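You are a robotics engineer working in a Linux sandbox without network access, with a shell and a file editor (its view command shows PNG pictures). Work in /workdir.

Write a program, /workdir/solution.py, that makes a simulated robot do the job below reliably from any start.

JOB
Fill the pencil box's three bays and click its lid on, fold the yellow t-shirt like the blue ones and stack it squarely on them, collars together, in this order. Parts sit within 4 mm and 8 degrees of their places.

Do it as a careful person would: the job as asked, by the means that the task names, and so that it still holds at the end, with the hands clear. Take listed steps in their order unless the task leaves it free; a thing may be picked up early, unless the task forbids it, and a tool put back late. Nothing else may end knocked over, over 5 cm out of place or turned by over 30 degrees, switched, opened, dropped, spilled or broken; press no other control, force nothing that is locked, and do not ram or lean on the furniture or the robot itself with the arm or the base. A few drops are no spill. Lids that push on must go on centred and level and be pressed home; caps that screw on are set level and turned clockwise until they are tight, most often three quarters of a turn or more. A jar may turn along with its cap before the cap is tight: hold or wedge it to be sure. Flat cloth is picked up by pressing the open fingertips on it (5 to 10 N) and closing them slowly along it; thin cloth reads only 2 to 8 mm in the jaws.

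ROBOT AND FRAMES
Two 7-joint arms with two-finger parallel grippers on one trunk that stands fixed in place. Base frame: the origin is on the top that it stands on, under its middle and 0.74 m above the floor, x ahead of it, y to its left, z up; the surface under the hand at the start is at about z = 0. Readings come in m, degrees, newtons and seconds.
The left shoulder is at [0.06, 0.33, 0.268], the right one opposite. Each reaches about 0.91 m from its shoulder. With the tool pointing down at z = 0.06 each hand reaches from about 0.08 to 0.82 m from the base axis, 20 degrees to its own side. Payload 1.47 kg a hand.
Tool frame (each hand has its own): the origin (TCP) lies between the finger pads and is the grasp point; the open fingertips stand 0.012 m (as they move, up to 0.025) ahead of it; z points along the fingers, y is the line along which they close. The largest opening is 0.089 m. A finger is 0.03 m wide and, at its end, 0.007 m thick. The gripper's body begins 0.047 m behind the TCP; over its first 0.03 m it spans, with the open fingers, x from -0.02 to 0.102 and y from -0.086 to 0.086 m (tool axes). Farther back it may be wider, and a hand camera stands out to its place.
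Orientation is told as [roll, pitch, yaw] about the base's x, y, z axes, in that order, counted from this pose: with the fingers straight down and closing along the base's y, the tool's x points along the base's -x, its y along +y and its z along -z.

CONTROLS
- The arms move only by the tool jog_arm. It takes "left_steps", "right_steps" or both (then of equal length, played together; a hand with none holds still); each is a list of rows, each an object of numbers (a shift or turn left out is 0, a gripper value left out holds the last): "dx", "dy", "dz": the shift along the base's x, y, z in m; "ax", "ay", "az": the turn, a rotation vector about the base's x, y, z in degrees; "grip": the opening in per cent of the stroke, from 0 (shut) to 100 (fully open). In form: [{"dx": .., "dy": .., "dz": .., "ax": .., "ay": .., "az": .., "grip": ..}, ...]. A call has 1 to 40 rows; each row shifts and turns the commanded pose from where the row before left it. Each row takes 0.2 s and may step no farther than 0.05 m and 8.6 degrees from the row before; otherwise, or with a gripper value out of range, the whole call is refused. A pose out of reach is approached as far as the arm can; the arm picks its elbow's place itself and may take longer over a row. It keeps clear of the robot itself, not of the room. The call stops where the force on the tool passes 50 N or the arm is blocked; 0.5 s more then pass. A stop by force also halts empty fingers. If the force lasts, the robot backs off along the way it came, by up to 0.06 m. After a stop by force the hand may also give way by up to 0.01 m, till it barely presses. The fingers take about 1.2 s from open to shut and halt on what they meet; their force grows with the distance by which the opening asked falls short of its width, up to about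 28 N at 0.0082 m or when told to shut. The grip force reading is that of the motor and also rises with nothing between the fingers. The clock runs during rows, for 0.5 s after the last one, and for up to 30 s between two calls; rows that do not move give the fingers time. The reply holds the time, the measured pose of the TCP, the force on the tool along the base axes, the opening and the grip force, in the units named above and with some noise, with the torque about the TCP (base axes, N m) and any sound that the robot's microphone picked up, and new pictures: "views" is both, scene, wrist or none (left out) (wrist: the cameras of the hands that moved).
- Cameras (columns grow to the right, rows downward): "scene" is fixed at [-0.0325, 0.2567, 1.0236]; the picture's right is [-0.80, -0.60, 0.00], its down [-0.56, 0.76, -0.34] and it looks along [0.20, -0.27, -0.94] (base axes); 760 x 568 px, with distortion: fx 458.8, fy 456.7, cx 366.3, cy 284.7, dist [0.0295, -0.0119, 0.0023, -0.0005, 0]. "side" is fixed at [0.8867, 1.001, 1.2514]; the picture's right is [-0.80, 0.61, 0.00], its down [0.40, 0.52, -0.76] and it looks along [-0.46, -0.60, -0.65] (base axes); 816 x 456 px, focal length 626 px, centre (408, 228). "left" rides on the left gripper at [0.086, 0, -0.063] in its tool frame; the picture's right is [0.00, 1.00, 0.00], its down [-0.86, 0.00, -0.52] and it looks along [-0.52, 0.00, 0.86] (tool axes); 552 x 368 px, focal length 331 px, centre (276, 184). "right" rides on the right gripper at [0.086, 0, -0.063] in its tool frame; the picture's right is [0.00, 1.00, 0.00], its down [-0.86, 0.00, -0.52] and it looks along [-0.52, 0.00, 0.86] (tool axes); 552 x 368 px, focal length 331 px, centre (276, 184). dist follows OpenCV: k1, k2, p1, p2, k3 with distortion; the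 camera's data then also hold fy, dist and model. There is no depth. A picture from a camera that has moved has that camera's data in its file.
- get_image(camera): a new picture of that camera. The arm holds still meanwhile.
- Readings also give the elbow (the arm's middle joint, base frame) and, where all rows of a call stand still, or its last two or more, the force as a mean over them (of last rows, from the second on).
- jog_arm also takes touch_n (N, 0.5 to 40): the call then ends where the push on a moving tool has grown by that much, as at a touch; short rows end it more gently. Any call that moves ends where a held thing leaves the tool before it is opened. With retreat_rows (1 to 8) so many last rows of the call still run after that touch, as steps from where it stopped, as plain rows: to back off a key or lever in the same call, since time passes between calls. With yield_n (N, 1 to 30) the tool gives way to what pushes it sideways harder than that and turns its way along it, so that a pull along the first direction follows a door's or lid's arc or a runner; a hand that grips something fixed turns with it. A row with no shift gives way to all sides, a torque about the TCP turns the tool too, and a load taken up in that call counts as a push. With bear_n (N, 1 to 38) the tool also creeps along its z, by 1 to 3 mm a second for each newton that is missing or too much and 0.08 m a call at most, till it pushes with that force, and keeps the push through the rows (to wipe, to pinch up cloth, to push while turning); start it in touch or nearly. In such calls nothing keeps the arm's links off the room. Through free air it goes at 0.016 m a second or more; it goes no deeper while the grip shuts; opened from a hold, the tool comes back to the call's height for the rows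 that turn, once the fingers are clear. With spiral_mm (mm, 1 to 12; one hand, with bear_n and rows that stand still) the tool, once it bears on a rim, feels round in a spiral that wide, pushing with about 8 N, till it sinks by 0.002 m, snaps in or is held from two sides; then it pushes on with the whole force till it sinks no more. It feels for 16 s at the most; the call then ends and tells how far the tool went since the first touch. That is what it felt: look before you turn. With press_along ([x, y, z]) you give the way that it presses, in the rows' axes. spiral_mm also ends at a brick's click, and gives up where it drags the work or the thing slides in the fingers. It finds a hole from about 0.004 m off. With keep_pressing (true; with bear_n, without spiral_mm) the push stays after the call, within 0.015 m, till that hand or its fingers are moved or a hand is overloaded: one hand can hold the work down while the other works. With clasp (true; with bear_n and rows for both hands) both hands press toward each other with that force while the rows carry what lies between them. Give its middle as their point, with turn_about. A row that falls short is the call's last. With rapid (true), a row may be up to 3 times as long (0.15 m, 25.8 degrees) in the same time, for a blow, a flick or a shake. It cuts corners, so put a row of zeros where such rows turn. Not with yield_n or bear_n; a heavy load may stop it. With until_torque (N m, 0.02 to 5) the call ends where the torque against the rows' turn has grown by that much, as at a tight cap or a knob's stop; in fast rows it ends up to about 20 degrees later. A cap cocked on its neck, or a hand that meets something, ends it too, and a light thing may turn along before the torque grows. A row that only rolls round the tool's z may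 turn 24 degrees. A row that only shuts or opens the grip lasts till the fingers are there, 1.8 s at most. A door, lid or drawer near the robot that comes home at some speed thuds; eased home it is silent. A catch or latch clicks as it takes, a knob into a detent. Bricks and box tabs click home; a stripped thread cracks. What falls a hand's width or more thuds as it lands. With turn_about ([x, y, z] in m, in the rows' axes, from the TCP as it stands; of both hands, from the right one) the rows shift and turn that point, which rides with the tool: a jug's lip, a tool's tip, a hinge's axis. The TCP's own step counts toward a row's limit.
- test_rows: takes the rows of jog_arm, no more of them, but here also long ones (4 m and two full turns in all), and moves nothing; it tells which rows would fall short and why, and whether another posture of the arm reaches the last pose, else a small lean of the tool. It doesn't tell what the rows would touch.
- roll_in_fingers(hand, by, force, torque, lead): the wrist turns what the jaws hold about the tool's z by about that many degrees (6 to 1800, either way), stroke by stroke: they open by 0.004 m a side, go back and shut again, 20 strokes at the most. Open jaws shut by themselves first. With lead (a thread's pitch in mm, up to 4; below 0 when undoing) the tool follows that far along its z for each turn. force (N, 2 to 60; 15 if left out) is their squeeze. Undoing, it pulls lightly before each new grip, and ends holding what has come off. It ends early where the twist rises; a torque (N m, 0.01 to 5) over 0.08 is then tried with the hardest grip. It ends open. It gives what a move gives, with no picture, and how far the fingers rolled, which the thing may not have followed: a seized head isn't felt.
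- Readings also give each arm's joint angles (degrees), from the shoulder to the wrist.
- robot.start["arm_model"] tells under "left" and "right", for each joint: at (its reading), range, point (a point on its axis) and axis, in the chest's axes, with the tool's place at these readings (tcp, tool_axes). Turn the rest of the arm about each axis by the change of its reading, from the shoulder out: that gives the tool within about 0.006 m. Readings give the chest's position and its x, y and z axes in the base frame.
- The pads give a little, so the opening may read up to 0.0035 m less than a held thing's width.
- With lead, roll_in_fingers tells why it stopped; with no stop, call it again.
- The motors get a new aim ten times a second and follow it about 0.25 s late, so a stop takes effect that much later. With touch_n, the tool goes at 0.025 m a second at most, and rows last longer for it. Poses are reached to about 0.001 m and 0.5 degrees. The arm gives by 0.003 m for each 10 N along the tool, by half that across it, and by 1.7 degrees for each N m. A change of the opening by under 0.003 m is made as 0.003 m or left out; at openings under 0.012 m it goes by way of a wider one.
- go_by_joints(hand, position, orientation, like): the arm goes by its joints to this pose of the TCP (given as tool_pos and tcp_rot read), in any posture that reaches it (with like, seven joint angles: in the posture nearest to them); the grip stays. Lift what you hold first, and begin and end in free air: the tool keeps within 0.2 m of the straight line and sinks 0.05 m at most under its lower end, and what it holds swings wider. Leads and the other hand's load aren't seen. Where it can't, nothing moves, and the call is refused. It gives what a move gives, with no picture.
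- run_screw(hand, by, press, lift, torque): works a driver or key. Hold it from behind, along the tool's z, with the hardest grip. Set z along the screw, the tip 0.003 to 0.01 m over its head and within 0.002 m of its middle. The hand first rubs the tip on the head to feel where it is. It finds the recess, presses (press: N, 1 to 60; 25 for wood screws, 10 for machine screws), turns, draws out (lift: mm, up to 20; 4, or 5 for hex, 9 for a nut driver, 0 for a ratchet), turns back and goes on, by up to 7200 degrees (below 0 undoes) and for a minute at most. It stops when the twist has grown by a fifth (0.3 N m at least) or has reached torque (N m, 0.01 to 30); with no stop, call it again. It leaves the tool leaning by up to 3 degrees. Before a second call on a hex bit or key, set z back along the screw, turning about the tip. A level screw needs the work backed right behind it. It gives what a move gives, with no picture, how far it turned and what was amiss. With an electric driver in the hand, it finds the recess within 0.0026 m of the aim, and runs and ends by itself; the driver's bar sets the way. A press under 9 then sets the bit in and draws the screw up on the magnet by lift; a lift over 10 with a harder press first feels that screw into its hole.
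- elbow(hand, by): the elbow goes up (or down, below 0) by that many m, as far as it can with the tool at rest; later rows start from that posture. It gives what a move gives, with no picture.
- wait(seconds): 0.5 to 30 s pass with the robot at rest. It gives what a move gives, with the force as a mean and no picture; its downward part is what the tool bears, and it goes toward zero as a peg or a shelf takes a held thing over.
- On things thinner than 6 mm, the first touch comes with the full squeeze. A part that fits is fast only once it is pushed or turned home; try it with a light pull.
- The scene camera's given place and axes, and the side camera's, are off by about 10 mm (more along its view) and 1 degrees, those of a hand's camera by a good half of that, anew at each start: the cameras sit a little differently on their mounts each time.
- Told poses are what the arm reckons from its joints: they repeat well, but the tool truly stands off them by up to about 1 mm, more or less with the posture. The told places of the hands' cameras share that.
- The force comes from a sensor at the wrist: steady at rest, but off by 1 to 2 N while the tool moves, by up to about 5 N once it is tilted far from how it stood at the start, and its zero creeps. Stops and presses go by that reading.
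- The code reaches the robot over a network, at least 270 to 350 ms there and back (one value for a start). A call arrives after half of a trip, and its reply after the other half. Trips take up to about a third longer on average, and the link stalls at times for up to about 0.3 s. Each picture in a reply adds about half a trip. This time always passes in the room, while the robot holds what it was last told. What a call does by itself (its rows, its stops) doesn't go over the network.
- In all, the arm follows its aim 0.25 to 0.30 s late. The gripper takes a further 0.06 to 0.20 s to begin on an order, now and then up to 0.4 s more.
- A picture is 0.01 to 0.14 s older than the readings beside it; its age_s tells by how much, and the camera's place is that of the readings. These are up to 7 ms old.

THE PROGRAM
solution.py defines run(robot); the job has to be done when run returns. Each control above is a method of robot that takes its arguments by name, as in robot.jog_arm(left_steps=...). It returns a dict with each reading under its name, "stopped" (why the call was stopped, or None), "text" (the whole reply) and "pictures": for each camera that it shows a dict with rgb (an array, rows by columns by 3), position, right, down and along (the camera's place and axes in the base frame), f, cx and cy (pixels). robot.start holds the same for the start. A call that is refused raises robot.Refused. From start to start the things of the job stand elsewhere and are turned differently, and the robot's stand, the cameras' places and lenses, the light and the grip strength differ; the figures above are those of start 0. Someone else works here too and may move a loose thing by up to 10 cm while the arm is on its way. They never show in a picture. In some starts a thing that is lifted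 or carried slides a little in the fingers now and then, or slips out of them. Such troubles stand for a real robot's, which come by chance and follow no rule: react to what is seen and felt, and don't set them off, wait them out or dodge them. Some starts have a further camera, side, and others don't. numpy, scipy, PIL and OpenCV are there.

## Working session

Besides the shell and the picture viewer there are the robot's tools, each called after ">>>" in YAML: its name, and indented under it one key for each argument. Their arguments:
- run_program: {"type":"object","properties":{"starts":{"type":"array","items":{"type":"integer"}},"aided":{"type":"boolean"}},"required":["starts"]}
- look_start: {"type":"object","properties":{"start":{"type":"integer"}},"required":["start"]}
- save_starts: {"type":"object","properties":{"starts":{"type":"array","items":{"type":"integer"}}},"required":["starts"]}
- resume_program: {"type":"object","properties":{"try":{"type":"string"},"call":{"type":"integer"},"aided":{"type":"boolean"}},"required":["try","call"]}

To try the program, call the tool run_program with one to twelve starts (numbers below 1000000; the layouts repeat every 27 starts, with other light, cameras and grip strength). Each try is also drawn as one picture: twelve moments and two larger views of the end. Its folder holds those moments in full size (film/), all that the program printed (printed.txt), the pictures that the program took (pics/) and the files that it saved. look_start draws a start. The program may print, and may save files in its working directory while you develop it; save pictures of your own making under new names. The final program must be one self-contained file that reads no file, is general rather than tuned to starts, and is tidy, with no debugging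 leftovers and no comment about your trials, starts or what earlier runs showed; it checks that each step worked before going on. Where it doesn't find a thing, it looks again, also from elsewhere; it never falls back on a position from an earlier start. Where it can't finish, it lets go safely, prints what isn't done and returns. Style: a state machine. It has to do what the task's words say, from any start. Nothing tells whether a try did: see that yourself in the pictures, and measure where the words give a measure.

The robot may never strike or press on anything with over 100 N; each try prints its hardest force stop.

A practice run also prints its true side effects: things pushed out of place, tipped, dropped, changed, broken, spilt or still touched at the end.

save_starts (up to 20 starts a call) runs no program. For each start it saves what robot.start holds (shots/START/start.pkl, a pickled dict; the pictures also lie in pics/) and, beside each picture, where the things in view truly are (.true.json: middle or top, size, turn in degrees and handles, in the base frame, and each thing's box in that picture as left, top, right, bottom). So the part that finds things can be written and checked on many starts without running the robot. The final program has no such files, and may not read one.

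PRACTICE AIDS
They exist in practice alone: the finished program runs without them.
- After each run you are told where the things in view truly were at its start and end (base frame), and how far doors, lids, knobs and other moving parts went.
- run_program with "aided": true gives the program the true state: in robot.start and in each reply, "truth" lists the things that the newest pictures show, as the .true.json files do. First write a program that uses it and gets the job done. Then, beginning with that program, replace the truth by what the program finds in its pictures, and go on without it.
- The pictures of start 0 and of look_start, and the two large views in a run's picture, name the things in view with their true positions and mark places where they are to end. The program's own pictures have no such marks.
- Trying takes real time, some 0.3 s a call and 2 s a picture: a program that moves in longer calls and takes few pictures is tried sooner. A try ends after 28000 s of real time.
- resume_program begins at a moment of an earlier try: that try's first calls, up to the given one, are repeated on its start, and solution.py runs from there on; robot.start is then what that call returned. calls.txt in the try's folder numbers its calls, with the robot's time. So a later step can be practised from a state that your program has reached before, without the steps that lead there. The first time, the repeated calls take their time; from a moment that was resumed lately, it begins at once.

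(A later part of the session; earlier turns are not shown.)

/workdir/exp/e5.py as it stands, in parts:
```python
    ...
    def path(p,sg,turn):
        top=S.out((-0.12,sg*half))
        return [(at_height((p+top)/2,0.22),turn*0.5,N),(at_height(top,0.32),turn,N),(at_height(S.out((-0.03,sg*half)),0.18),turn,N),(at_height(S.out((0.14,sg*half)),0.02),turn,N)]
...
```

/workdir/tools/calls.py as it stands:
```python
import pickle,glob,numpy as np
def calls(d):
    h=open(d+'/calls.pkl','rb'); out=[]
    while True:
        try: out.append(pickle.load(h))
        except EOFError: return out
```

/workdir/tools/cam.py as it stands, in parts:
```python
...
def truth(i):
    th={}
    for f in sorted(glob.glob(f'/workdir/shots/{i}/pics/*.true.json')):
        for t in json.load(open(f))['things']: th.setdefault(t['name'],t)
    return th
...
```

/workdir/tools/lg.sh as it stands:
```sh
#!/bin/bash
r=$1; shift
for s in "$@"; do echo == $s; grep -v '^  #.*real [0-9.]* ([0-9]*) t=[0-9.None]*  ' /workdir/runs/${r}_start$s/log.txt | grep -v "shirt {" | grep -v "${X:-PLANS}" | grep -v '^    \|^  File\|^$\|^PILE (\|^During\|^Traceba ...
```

View /workdir/view/a.png

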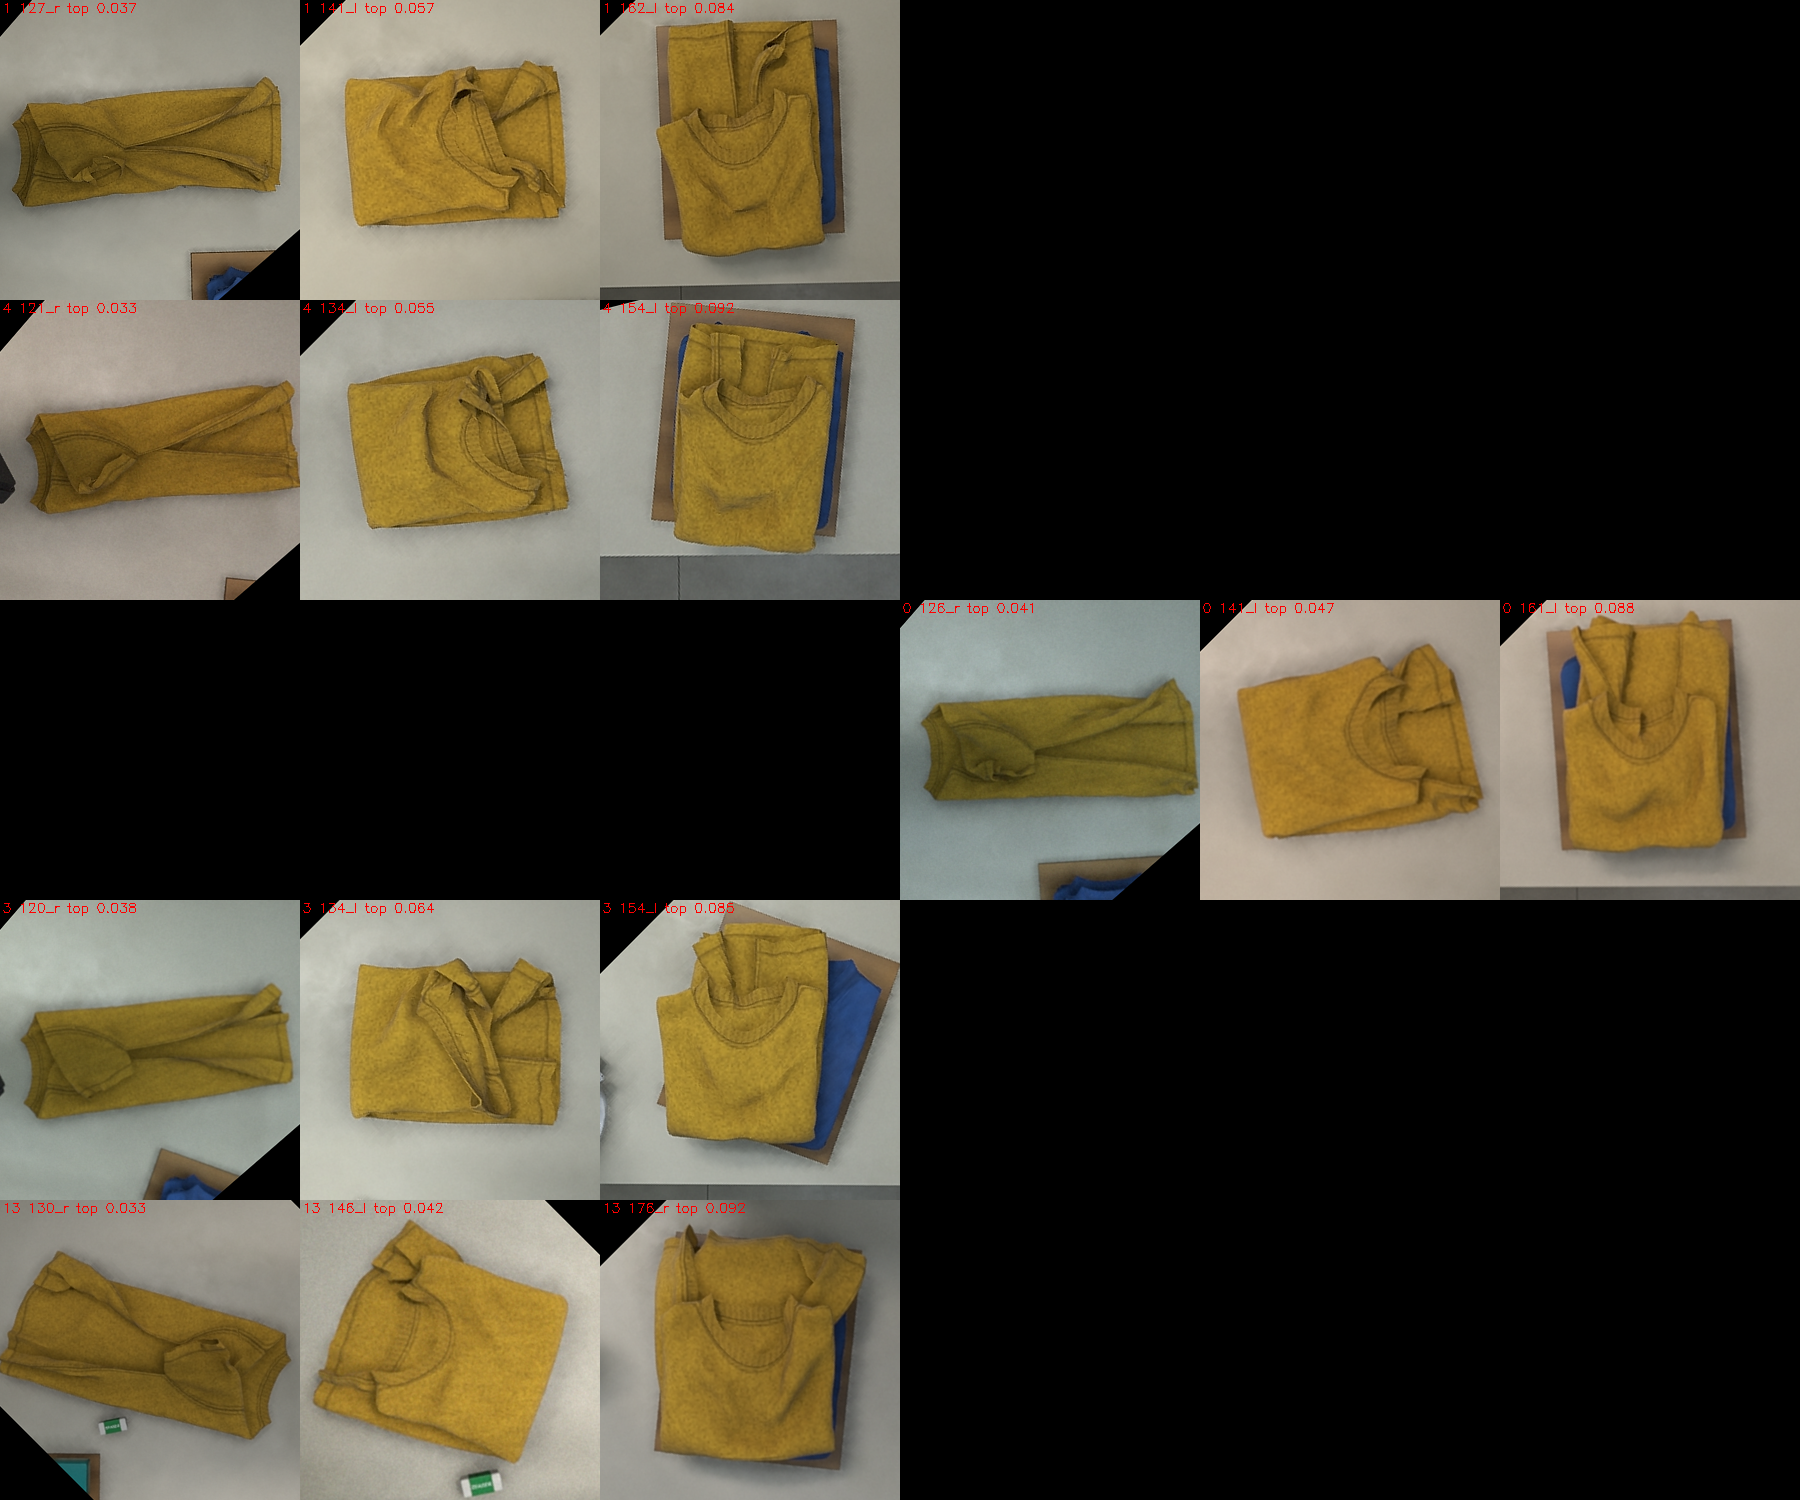

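```bash
cd /workdir && rm -f view/a.png && python3 tools/stage.py view/a.png 320 5 020 FLAP:0:0.28:0.004,SIDE:0:0.28:0.004,HALF:0:0.24:0.008,PACKET:0:0.16:0.012,ONPILE:0:0.16:0.055 1 2 6 12 13
```

```text
(no output)
```

View /workdir/view/a.png

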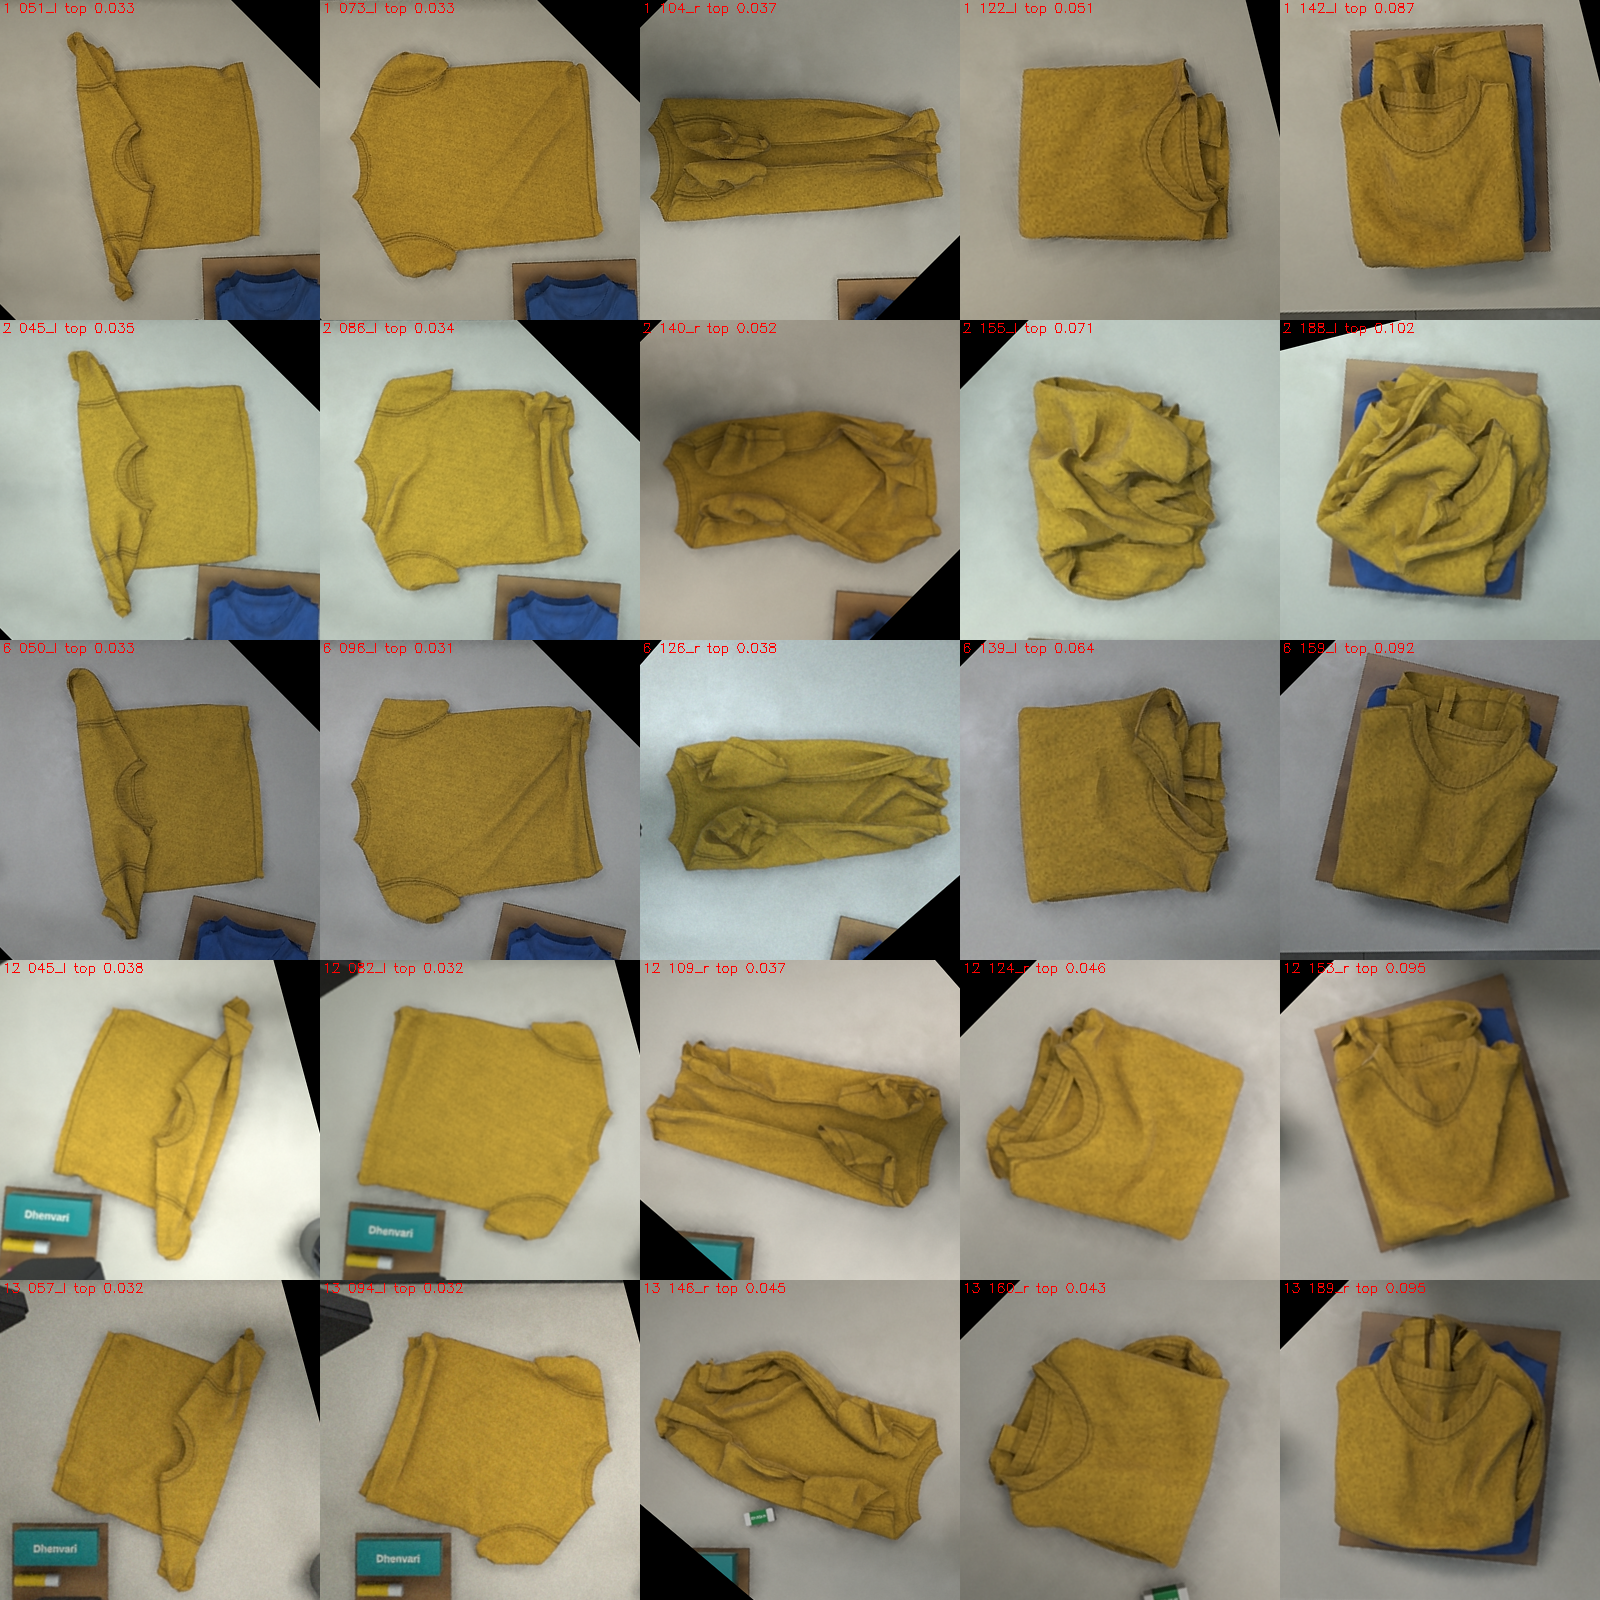

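```bash
cd /workdir && cat exp/c3.py; tools/lg.sh 019 1 2 4 7 5 6 0 3 8 12 13 26 | grep '==\|FLAP\|COLLAR'; rm -f view/a.png; SEL='slice(3,5)' COLS=6 python3 tools/looks.py view/a.png 300 0.29 019 1 2 4 7 5 6 0 3 8 12 13 26
```

```text
MOCK='START' in os.environ
_ps=plan_strokes
def plan_strokes(rig,strokes,hands=HANDS):
    plans=_ps(rig,strokes,hands)
    log('PLANS',[(p.hand[0],round(float(p.cost),1),[int(np.degrees(np.arccos(min(1,-a[2,2])))) for _,a in p.poses[2:-1]]) for p in plans]); return plans
def survey(robot):
    rig=Rig(robot); scene=View(robot.start['pictures']['scene'])
    board=find_board(scene); bench=find_bench([scene],Place(board.out((-0.2,-0.27)),board.angle))
    A=np.radians(135 if wrap(bench.angle)>0 else -135); u=bench.into((0,0))[0]
    bench=Place(-turn2(A)@[0.39+round((u-0.39)/0.05)*0.05,0.365 if A>0 else 0.265],A)
    u,v=heading(bench.angle),heading(bench.angle+np.pi/2)
    rig.walls=[(u,u@bench.out((-0.165,0))),(-v,-v@bench.out((0,0.81))),(-u,-u@bench.out((1.33,0)))]
    for h in HANDS: rig.mountings[h]=fit_fingers([View(robot.start['pictures'][h])])[0]
    L=Laundry(rig,bench,scene.blobs('shirt',0.03,step=0.004)[0].mean(0))
    return rig,bench,L
def centred(L):
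    shape=L.see_spread(); F=L.frame
    tips=[shape.tip(F,(1,0.1*s),COLLAR*(1,s),0.05) for s in (1,-1)]; log('COLLAR',tips,'area',shape.area,'cuffs',[shape.tip(F,(0.25,s),CUFF*(1,s),0.13) for s in (1,-1)])
    ok=min(t[0] for t in tips)>0.41
    if ok: L.frame=Place(F.xy,F.angle+angle_of(tips[0]+tips[1]))
    return shape,ok
def tr(f):
    try: return f()
    except Setback as e:
        log('SETBACK',e); return f()
@guarded
def run(robot):
    rig,bench,L=survey(robot); k=ORDER.index(START) if START in ORDER else 0
    L.look_at_pile(bench.out((0.97,0.195))); log('PILE',L.pile,[(t['centre'],t['yaw']) for t in rig.now.get('truth',[]) if 'folded' in t['name']])
    tr(L.fetch); tr(L.spread)
    shape,ok=centred(L)
    for n in (0,1):
        F=L.frame; fold=shape.tip(F,(1,0),(0.3,0),0.07)[0]; V=[(0.26,0.06),(0.30,0.04),(0.34,0.04)][(k+n)%3]; log('FLAP',k,V,L.bed.into(F.xy),np.degrees(wrap(F.angle-L.bed.angle)),'fold',fold)
        if ok: break
        tr(lambda:L.open_flap(shape,*V)); shape,ok=centred(L)
    if not ok: return
    tr(lambda:L.fold_side(shape,1))
    tr(lambda:L.fold_side(L.see(L.frame.out(SHIRT*1.04-(0.01,0)),0.53),-1))
    tr(L.fold_half); tr(L.line_up); tr(L.stack)
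    for k in (0,1):
        L.see_packet(PILE_HEIGHT); log('ONPILE',L.pile.into(L.frame.xy),np.degrees(wrap(L.frame.angle-L.pile.angle)))
        if k==0: L.square_up()
ORDER=[1,2,4,7,5,6,0,3,8,12,13,26]
== 1
COLLAR [([0.298, 0.027]), ([ 0.307, -0.058 ])] area 0.102 cuffs [([0.271, 0.248]), ([ 0.309, -0.229])]
FLAP 0 (0.26, 0.06) [0.031 0.022] -6.265 fold 0.307
COLLAR [([0.430, 0.055]), ([ 0.413, -0.037])] area 0.140 cuffs [([0.332, 0.243]), ([ 0.325, -0.240])]
FLAP 0 (0.3, 0.04) [-0.018  0.004] 0.447 fold 0.398
== 2
COLLAR [([0.282, 0.055]), ([ 0.301, -0.061 ])] area 0.096 cuffs [([0.277, 0.237]), ([ 0.303, -0.227])]
FLAP 1 (0.3, 0.04) [0.035 0.018] -4.245 fold 0.301
COLLAR [([0.410, 0.039 ]), ([ 0.362 , -0.041])] area 0.132 cuffs [([0.322, 0.240]), ([ 0.331, -0.229])]
FLAP 1 (0.34, 0.04) [-0.007    0.008] -1.814 fold 0.369
== 4
COLLAR [([0.311, 0.066]), ([ 0.306, -0.039])] area 0.107 cuffs [([0.321, 0.244]), ([ 0.299, -0.239 ])]
FLAP 2 (0.34, 0.04) [ 0.012 -0.008] 0.816 fold 0.311
COLLAR [([0.433, 0.056]), ([ 0.433, -0.039])] area 0.148 cuffs [([0.327, 0.262]), ([ 0.338, -0.238 ])]
FLAP 2 (0.26, 0.06) [-0.021  0.000  ] -0.612 fold 0.412
== 7
COLLAR [([0.288, 0.037]), ([ 0.296, -0.063])] area 0.097 cuffs [([0.250, 0.229]), ([ 0.279, -0.235])]
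FLAP 3 (0.26, 0.06) [0.059 0.023] -4.811 fold 0.296
COLLAR [([0.427, 0.055]), ([ 0.426, -0.046])] area 0.142 cuffs [([0.317, 0.243]), ([ 0.318, -0.241])]
FLAP 3 (0.3, 0.04) [-0.015  0.002] 2.907 fold 0.412
== 5
COLLAR [([0.289, 0.063]), ([ 0.295, -0.062])] area 0.098 cuffs [([0.260, 0.245]), ([ 0.290, -0.224])]
FLAP 4 (0.3, 0.04) [0.031 0.016] -4.534 fold 0.295
COLLAR [([0.410 , 0.047]), ([ 0.400, -0.034])] area 0.135 cuffs [([0.309, 0.244]), ([ 0.315, -0.236])]
FLAP 4 (0.34, 0.04) [-0.007  0.002] -0.195 fold 0.383
== 6
COLLAR [([0.300, 0.058]), ([ 0.299, -0.051])] area 0.098 cuffs [([0.263, 0.236]), ([ 0.288, -0.232])]
FLAP 5 (0.34, 0.04) [0.049 0.013 ] -3.355 fold 0.300
COLLAR [([0.427, 0.052]), ([ 0.405, -0.025])] area 0.136 cuffs [([0.345 , 0.202]), ([ 0.335, -0.238])]
FLAP 5 (0.26, 0.06) [-0.014  0.002] 1.791 fold 0.397
== 0
COLLAR [([0.298, 0.058]), ([ 0.295, -0.051 ])] area 0.098 cuffs [([0.258, 0.232 ]), ([ 0.268, -0.238])]
FLAP 6 (0.26, 0.06) [0.038 0.012] -1.720 fold 0.298
COLLAR [([0.419, 0.059]), ([ 0.417, -0.044])] area 0.138 cuffs [([0.313, 0.241]), ([ 0.313, -0.238])]
FLAP 6 (0.3, 0.04) [-0.008  0.004] 0.870 fold 0.403
== 3
COLLAR [([0.302, 0.047]), ([ 0.304, -0.069])] area 0.102 cuffs [([0.284, 0.234]), ([ 0.295, -0.237])]
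FLAP 7 (0.3, 0.04) [0.016 0.004] -0.809 fold 0.304
COLLAR [([0.424, 0.049]), ([ 0.418 , -0.043])] area 0.142 cuffs [([0.316, 0.244]), ([ 0.321, -0.244])]
FLAP 7 (0.34, 0.04) [-0.014 -0.001] 0.283 fold 0.401
== 8
COLLAR [([0.299 , 0.047]), ([ 0.299, -0.050])] area 0.099 cuffs [([0.244, 0.231]), ([ 0.284, -0.240])]
FLAP 8 (0.34, 0.04) [0.049 0.018 ] -5.148 fold 0.300
COLLAR [([0.416, 0.051]), ([ 0.414, -0.050])] area 0.133 cuffs [([0.332 , 0.216]), ([ 0.308, -0.215])]
FLAP 8 (0.26, 0.06) [-0.005 -0.001] 1.893 fold 0.400
== 12
COLLAR [([0.285, 0.048]), ([ 0.288, -0.038])] area 0.095 cuffs [([0.248 , 0.240]), ([ 0.262, -0.230])]
FLAP 9 (0.26, 0.06) [0.051 0.002] -3.176 fold 0.288
COLLAR [([0.376, 0.023]), ([ 0.355, -0.026])] area 0.122 cuffs [([0.310  , 0.233]), ([ 0.313, -0.231])]
FLAP 9 (0.3, 0.04) [-0.016  0.010] -4.075 fold 0.368
COLLAR [([0.375, 0.028]), ([ 0.358, -0.019])] area 0.123 cuffs [([0.299, 0.238]), ([ 0.306, -0.234])]
== 13
COLLAR [([0.276, 0.038]), ([ 0.280, -0.044])] area 0.092 cuffs [([0.208, 0.228]), ([ 0.267, -0.242 ])]
FLAP 10 (0.3, 0.04) [0.079 0.017] -3.992 fold 0.280
COLLAR [([0.400 , 0.045]), ([ 0.391, -0.045])] area 0.131 cuffs [([0.314, 0.228]), ([ 0.303, -0.245])]
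FLAP 10 (0.34, 0.04) [-0.007 -0.006] 2.561 fold 0.379
COLLAR [([0.410, 0.051]), ([ 0.411, -0.047])] area 0.137 cuffs [([0.309, 0.243]), ([ 0.311, -0.240])]
== 26
COLLAR [([0.277, 0.049]), ([ 0.282, -0.056])] area 0.094 cuffs [([0.206, 0.231]), ([ 0.267, -0.238])]
FLAP 11 (0.34, 0.04) [0.073 0.017] -5.733 fold 0.282
COLLAR [([0.407, 0.049]), ([ 0.369, -0.054])] area 0.130 cuffs [([0.310, 0.238 ]), ([ 0.330 , -0.232])]
FLAP 11 (0.26, 0.06) [-0.015  0.000] -1.704 fold 0.368
COLLAR [([0.404, 0.043]), ([ 0.364 , -0.049])] area 0.129 cuffs [([0.304 , 0.227]), ([ 0.312, -0.238])]
```

View /workdir/view/a.png

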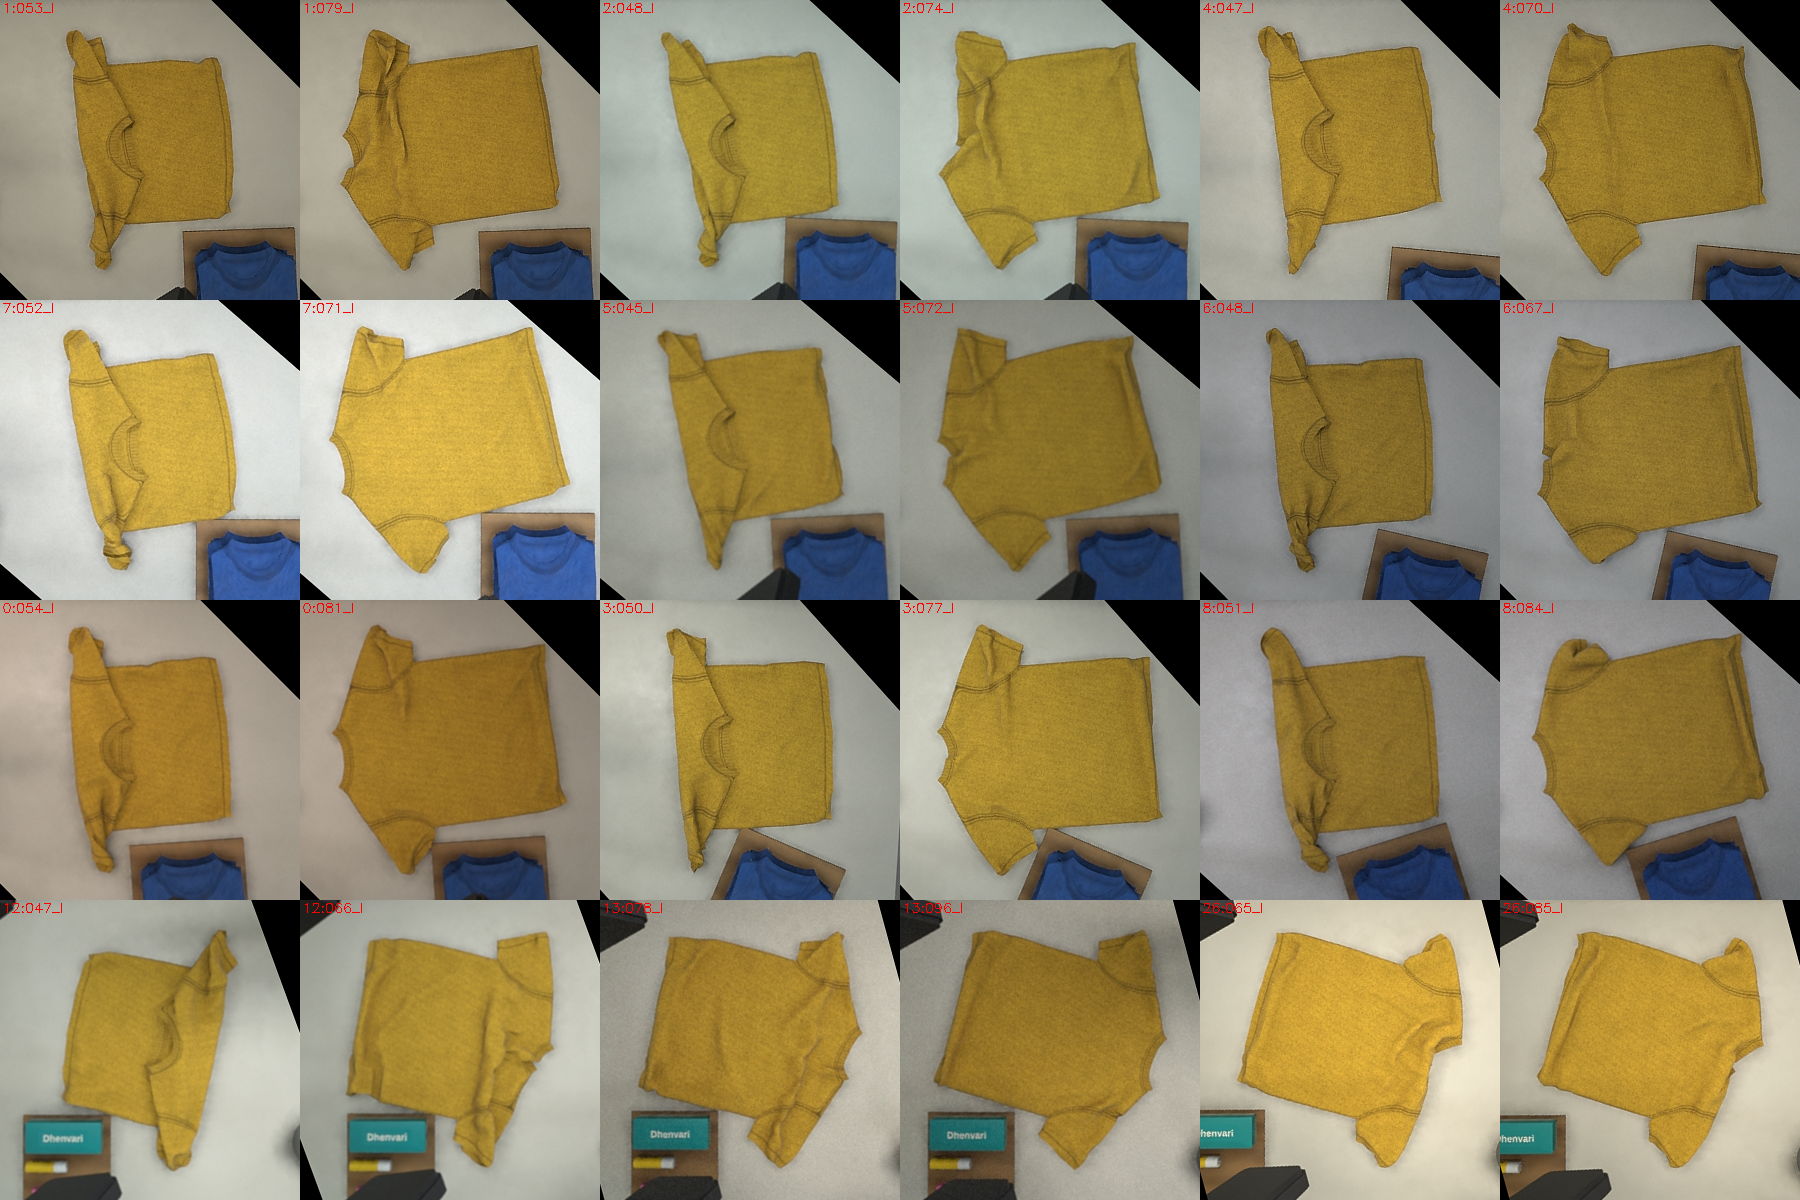

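```bash
cd /workdir && tools/lg.sh 020 1 2 4 7 5 6 0 3 8 12 13 26 | grep '==\|FLAP\|COLLAR' | cut -c1-130; rm -f view/a.png; SEL='slice(4,5)' COLS=4 python3 tools/looks.py view/a.png 400 0.27 020 1 2 4 7 5 6 0 3 8 12 13 26
```

```text
== 1
COLLAR [([0.307, 0.045]), ([ 0.319, -0.07 ])] area 0.105 cuffs [([0.262, 0.253]), ([ 0.315, -0.236])]
FLAP 0 0.38 [0.024 0.018] -5.675 fold 0.317
COLLAR [([0.44 , 0.055]), ([ 0.437, -0.05 ])] area 0.143 cuffs [([0.353, 0.207]), ([ 0.328, -0.198])]
FLAP 0 0.42 [-0.022  0.007] -4.192 fold 0.422
== 2
COLLAR [([0.297, 0.047]), ([ 0.303, -0.044])] area 0.099 cuffs [([0.252, 0.24 ]), ([ 0.305, -0.233])]
FLAP 1 0.42 [0.035 0.02 ] -4.621 fold 0.303
COLLAR [([0.373, 0.065]), ([ 0.384, -0.03 ])] area 0.121 cuffs [([0.298, 0.194]), ([ 0.242, -0.198])]
FLAP 1 0.46 [0.007 0.011] -3.997 fold 0.369
COLLAR [([0.371, 0.071]), ([ 0.382, -0.033])] area 0.118 cuffs [([0.297, 0.196]), ([ 0.311, -0.176])]
== 4
COLLAR [([0.308, 0.052]), ([ 0.312, -0.056])] area 0.106 cuffs [([0.286, 0.258]), ([ 0.317, -0.231])]
FLAP 2 0.46 [0.009 0.003] -2.573 fold 0.312
COLLAR [([0.422, 0.063]), ([ 0.424, -0.038])] area 0.139 cuffs [([0.337, 0.195]), ([ 0.344, -0.189])]
FLAP 2 0.38 [-0.013  0.005] 0.339 fold 0.405
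== 7
COLLAR [([0.288, 0.042]), ([ 0.299, -0.065])] area 0.099 cuffs [([0.24 , 0.242]), ([ 0.305, -0.231])]
FLAP 3 0.38 [0.044 0.022] -4.821 fold 0.299
COLLAR [([0.424, 0.049]), ([ 0.42 , -0.047])] area 0.136 cuffs [([0.306, 0.206]), ([ 0.303, -0.206])]
FLAP 3 0.42 [-0.003  0.003] -0.893 fold 0.404
== 5
COLLAR [([0.299, 0.06 ]), ([ 0.303, -0.051])] area 0.101 cuffs [([0.273, 0.244]), ([ 0.294, -0.237])]
FLAP 4 0.42 [0.034 0.005] -2.030 fold 0.303
COLLAR [([0.396, 0.054]), ([ 0.4  , -0.024])] area 0.127 cuffs [([0.319, 0.192]), ([ 0.305, -0.191])]
FLAP 4 0.46 [-0.008  0.002] -1.841 fold 0.380
COLLAR [([0.4  , 0.053]), ([ 0.399, -0.042])] area 0.128 cuffs [([0.328, 0.185]), ([ 0.303, -0.187])]
== 6
COLLAR [([0.296, 0.045]), ([ 0.303, -0.058])] area 0.101 cuffs [([0.248, 0.239]), ([ 0.299, -0.238])]
FLAP 5 0.46 [0.036 0.01 ] -3.754 fold 0.303
COLLAR [([0.405, 0.059]), ([ 0.407, -0.039])] area 0.128 cuffs [([0.297, 0.201]), ([ 0.321, -0.185])]
FLAP 5 0.38 [-0.016  0.002] -2.800 fold 0.395
COLLAR [([0.413, 0.045]), ([ 0.408, -0.049])] area 0.130 cuffs [([0.302, 0.202]), ([ 0.336, -0.193])]
== 0
COLLAR [([0.282, 0.045]), ([ 0.289, -0.073])] area 0.095 cuffs [([0.235, 0.235]), ([ 0.27 , -0.245])]
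FLAP 6 0.38 [0.052 0.028] -4.191 fold 0.288
COLLAR [([0.41 , 0.051]), ([ 0.405, -0.032])] area 0.129 cuffs [([0.323, 0.203]), ([ 0.302, -0.216])]
FLAP 6 0.42 [-0.003  0.007] -0.254 fold 0.395
COLLAR [([0.415, 0.053]), ([ 0.411, -0.04 ])] area 0.130 cuffs [([0.323, 0.202]), ([ 0.305, -0.191])]
== 3
COLLAR [([0.298, 0.049]), ([ 0.305, -0.057])] area 0.101 cuffs [([0.259, 0.241]), ([ 0.302, -0.236])]
FLAP 7 0.42 [0.032 0.007] -2.844 fold 0.304
COLLAR [([0.405, 0.048]), ([ 0.406, -0.033])] area 0.129 cuffs [([0.332, 0.194]), ([ 0.33 , -0.196])]
FLAP 7 0.46 [-0.011  0.009] -2.412 fold 0.399
COLLAR [([0.398, 0.051]), ([ 0.396, -0.04 ])] area 0.127 cuffs [([0.324, 0.194]), ([ 0.324, -0.187])]
== 8
COLLAR [([0.298, 0.05 ]), ([ 0.299, -0.046])] area 0.099 cuffs [([0.249, 0.243]), ([ 0.287, -0.241])]
FLAP 8 0.46 [0.036 0.012] -2.366 fold 0.299
COLLAR [([0.41 , 0.067]), ([ 0.415, -0.02 ])] area 0.129 cuffs [([0.321, 0.195]), ([ 0.327, -0.177])]
FLAP 8 0.38 [-0.017  0.005] -1.188 fold 0.403
== 12
COLLAR [([0.27 , 0.045]), ([ 0.273, -0.048])] area 0.090 cuffs [([0.221, 0.238]), ([ 0.259, -0.23 ])]
FLAP 9 0.38 [0.07  0.017] -5.843 fold 0.272
COLLAR [([0.388, 0.041]), ([ 0.366, -0.041])] area 0.120 cuffs [([0.311, 0.195]), ([ 0.282, -0.206])]
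FLAP 9 0.42 [0.006 0.003] 2.125 fold 0.368
COLLAR [([0.403, 0.049]), ([ 0.397, -0.028])] area 0.128 cuffs [([0.319, 0.193]), ([ 0.313, -0.195])]
== 13
COLLAR [([0.286, 0.061]), ([ 0.288, -0.051])] area 0.098 cuffs [([0.245, 0.237]), ([ 0.277, -0.243])]
FLAP 10 0.42 [0.053 0.015] -3.964 fold 0.288
COLLAR [([0.375, 0.052]), ([ 0.378, -0.028])] area 0.123 cuffs [([0.29 , 0.198]), ([ 0.258, -0.21 ])]
FLAP 10 0.46 [ 0.003 -0.004] 0.622 fold 0.367
COLLAR [([0.388, 0.048]), ([ 0.384, -0.051])] area 0.124 cuffs [([0.314, 0.188]), ([ 0.266, -0.196])]
== 26
COLLAR [([0.281, 0.02 ]), ([ 0.289, -0.066])] area 0.095 cuffs [([0.217, 0.234]), ([ 0.289, -0.236])]
FLAP 11 0.46 [0.062 0.033] -9.718 fold 0.289
COLLAR [([0.394, 0.057]), ([ 0.394, -0.045])] area 0.122 cuffs [([0.303, 0.188]), ([ 0.3  , -0.182])]
FLAP 11 0.38 [-0.009  0.016] -1.822 fold 0.381
COLLAR [([0.418, 0.041]), ([ 0.399, -0.046])] area 0.130 cuffs [([0.343, 0.172]), ([ 0.28 , -0.222])]
```

View /workdir/view/a.png

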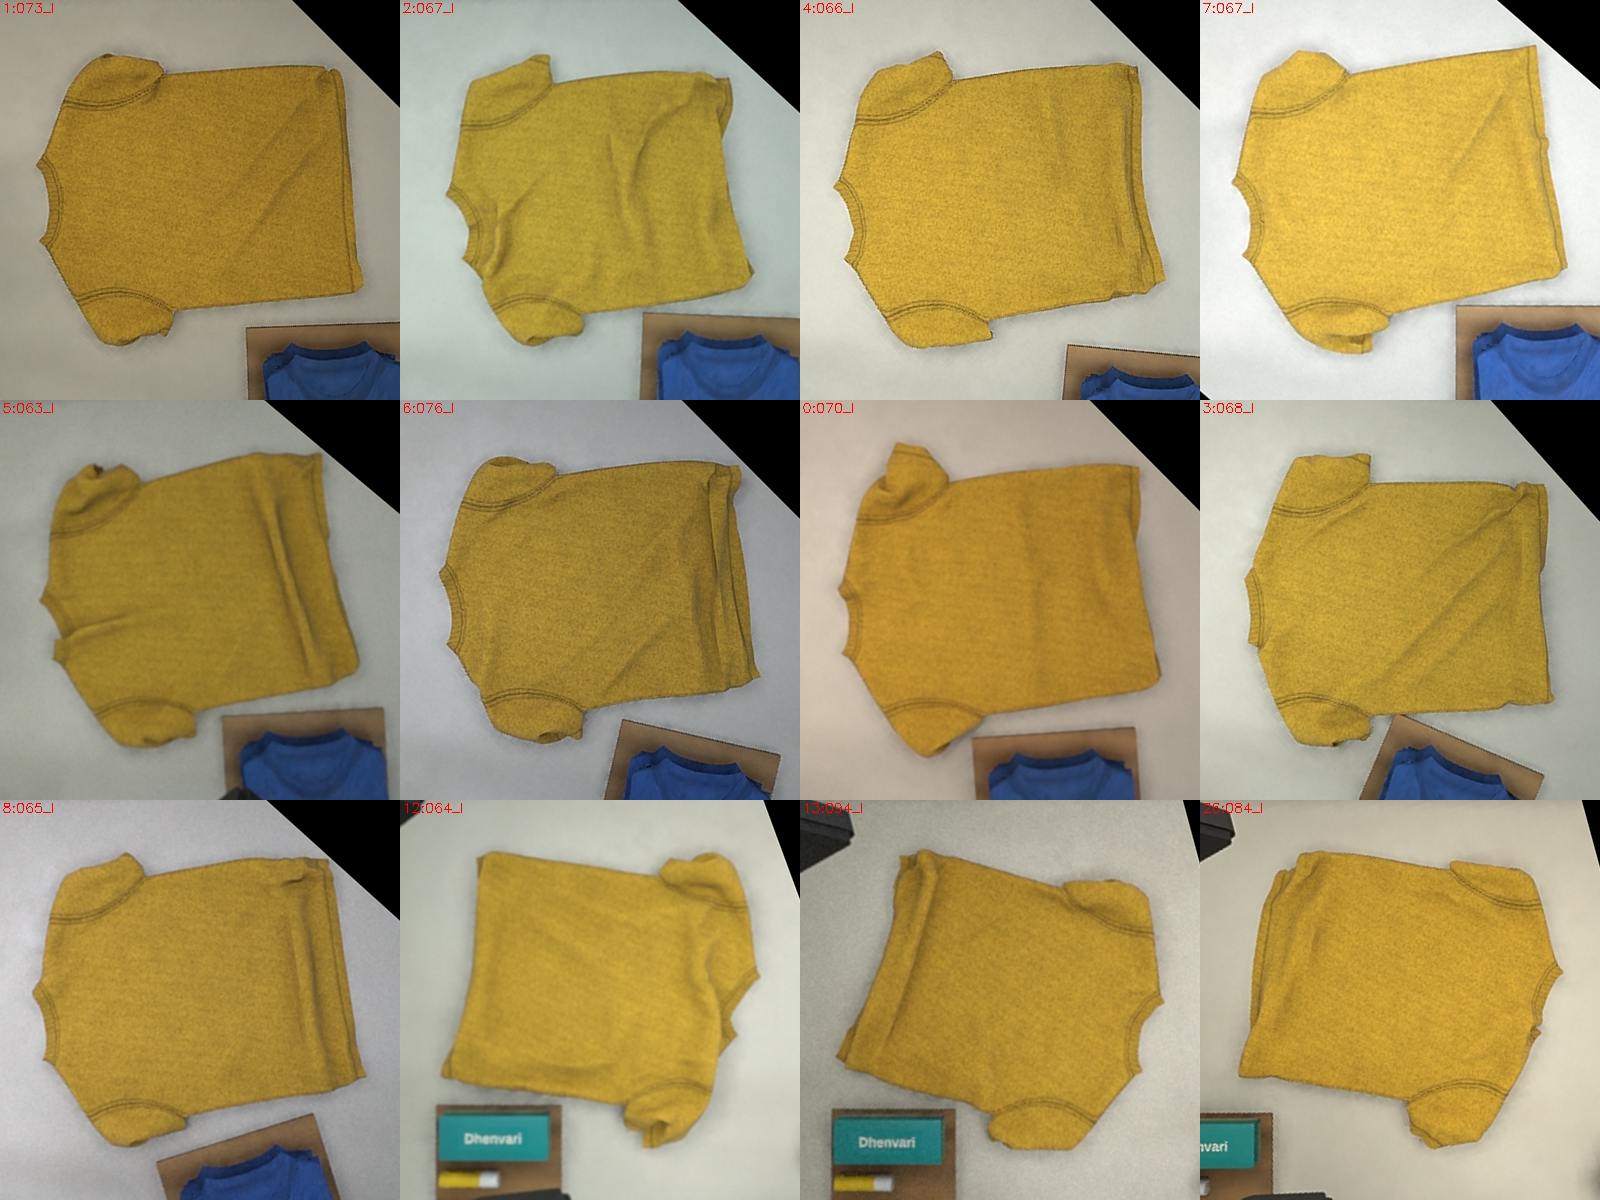

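```bash
cd /workdir && python3 - <<'E'
import sys; sys.path.insert(0,'tools')
import cam
for i in range(27):
    t=cam.truth(i)
    print(i,[(n[:14],v.get('size')) for n,v in t.items() if 'shirt' in n or 'board' in n or 'tray' in n])
print(cam.truth(0)['yellow t-shirt'])
E
```

```text
0 [('yellow t-shirt', None), ('school things ', [0.17, 0.17, 0.011])]
1 [('yellow t-shirt', None), ('school things ', [0.17, 0.17, 0.011])]
2 [('yellow t-shirt', None), ('school things ', [0.17, 0.17, 0.011])]
3 [('yellow t-shirt', None), ('school things ', [0.17, 0.17, 0.011])]
4 [('yellow t-shirt', None), ('school things ', [0.17, 0.17, 0.011])]
5 [('yellow t-shirt', None), ('school things ', [0.17, 0.17, 0.011])]
6 [('yellow t-shirt', None), ('school things ', [0.17, 0.17, 0.011])]
7 [('yellow t-shirt', None), ('school things ', [0.17, 0.17, 0.011])]
8 [('yellow t-shirt', None), ('school things ', [0.17, 0.17, 0.011])]
9 [('yellow t-shirt', None), ('school things ', [0.17, 0.17, 0.011])]
10 [('yellow t-shirt', None), ('school things ', [0.17, 0.17, 0.011])]
11 [('yellow t-shirt', None), ('school things ', [0.17, 0.17, 0.011])]
12 [('yellow t-shirt', None)]
13 [('yellow t-shirt', None), ('school things ', [0.17, 0.17, 0.011])]
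14 [('yellow t-shirt', None), ('school things ', [0.17, 0.17, 0.011])]
15 [('yellow t-shirt', None), ('school things ', [0.17, 0.17, 0.011])]
16 [('yellow t-shirt', None), ('school things ', [0.17, 0.17, 0.011])]
17 [('yellow t-shirt', None), ('school things ', [0.17, 0.17, 0.011])]
18 [('yellow t-shirt', None), ('school things ', [0.17, 0.17, 0.011])]
19 [('yellow t-shirt', None), ('school things ', [0.17, 0.17, 0.011])]
20 [('yellow t-shirt', None), ('school things ', [0.17, 0.17, 0.011])]
21 [('yellow t-shirt', None), ('school things ', [0.17, 0.17, 0.011])]
22 [('yellow t-shirt', None), ('school things ', [0.17, 0.17, 0.011])]
23 [('yellow t-shirt', None), ('school things ', [0.17, 0.17, 0.011])]
24 [('yellow t-shirt', None), ('school things ', [0.17, 0.17, 0.011])]
25 [('yellow t-shirt', None), ('school things ', [0.17, 0.17, 0.011])]
26 [('yellow t-shirt', None)]
{'name': 'yellow t-shirt', 'centre': [0.015, 0.129, 0.032], 'corners': [[0.122, 0.165, 0.004], [-0.102, 0.179, 0.008], [-0.086, 0.091, 0.002], [0.135, 0.109, 0.003]], 'top_z': 0.111, 'own_corners': [[0.068, 0.188, 0.001], [0.022, 0.131, 0.001], [-0.089, 0.164, 0.001], [0.108, 0.113, 0.001]], 'lies_open': 0.2, 'neck': [-0.061, 0.086, 0.005]}
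```

```bash
cd /workdir && cat tools/shots.py; python3 - <<'E'
import sys; sys.path.insert(0,'tools')
from shots import *
for s in [1,2,4,7,5,6,0,3,8,12,13,26]:
    C=calls(f'/workdir/runs/020_start{s}'); sz=set(); own=[]
    for c,a,r in C:
        for t in r.get('truth',[]) or []:
            if 'folded' in t['name']: sz.add(tuple(t['size']))
            if t['name']=='yellow t-shirt' and c=='get_image':
                o=np.array(t['own_corners']); own.append((t['lies_open'],np.linalg.norm(o-np.roll(o,1,0),axis=1).round(3).tolist()))
    print(s,sz,max(own))
E
```

```text
import sys,glob,os,cv2,numpy as np
sys.path.insert(0,'/workdir/tools')
from cam import *
from calls import calls
def shots(d):
    """[(file, picture, truth dict)] for the get_image calls of hand cameras"""
    C=[(a['camera'],r) for c,a,r in calls(d) if c=='get_image' and a['camera'] in('left','right')]
    F=[f for f in sorted(glob.glob(d+'/pics/*_left.png')+glob.glob(d+'/pics/*_right.png')) if not os.path.exists(f.rsplit('_',1)[0]+'_scene.png')]
    return [(f,loadpic(f),{t['name']:t for t in r.get('truth',[])}) for f,(h,r) in zip(F[len(F)-len(C):],C)]
def plan_view(p,c,a,half,size,z=0.004):
    R=np.array([[np.cos(a),-np.sin(a)],[np.sin(a),np.cos(a)]])
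    X,Y=np.meshgrid(np.linspace(-half,half,size),np.linspace(half,-half,size))
    W=np.stack([X,Y],-1)@R.T+c
    uv=proj(p,np.dstack([W,0*X+z])).astype(np.float32)-0.5
    im=cv2.remap(p['rgb'],uv[...,0],uv[...,1],cv2.INTER_CUBIC)[:,:,::-1].copy()
    def px(P):
        q=(np.array(P[:2])-c)@R; return int((q[0]+half)/2/half*size),int((half-q[1])/2/half*size)
    return im,px
def tile(ims,cols,out):
    while len(ims)%cols: ims.append(ims[0]*0)
    cv2.imwrite(out,np.vstack([np.hstack(ims[k:k+cols]) for k in range(0,len(ims),cols)]))
1 {(0.189, 0.229, 0.021)} (0.9, [0.271, 0.295, 0.307, 0.355])
2 {(0.189, 0.229, 0.021)} (0.81, [0.31, 0.269, 0.269, 0.311])
4 {(0.189, 0.229, 0.021)} (0.88, [0.314, 0.286, 0.279, 0.313])
7 {(0.189, 0.229, 0.021)} (0.91, [0.302, 0.298, 0.287, 0.371])
5 {(0.189, 0.229, 0.021)} (0.86, [0.308, 0.283, 0.272, 0.374])
6 {(0.189, 0.229, 0.021)} (0.87, [0.338, 0.275, 0.3, 0.32])
0 {(0.189, 0.229, 0.021)} (0.87, [0.289, 0.262, 0.31, 0.325])
3 {(0.189, 0.229, 0.021)} (0.86, [0.303, 0.293, 0.294, 0.339])
8 {(0.189, 0.229, 0.021)} (0.86, [0.305, 0.29, 0.281, 0.299])
12 {(0.189, 0.229, 0.021)} (0.85, [0.292, 0.294, 0.284, 0.338])
13 {(0.189, 0.229, 0.021)} (0.83, [0.287, 0.289, 0.288, 0.305])
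26 {(0.189, 0.229, 0.021)} (0.87, [0.281, 0.276, 0.254, 0.322])
```

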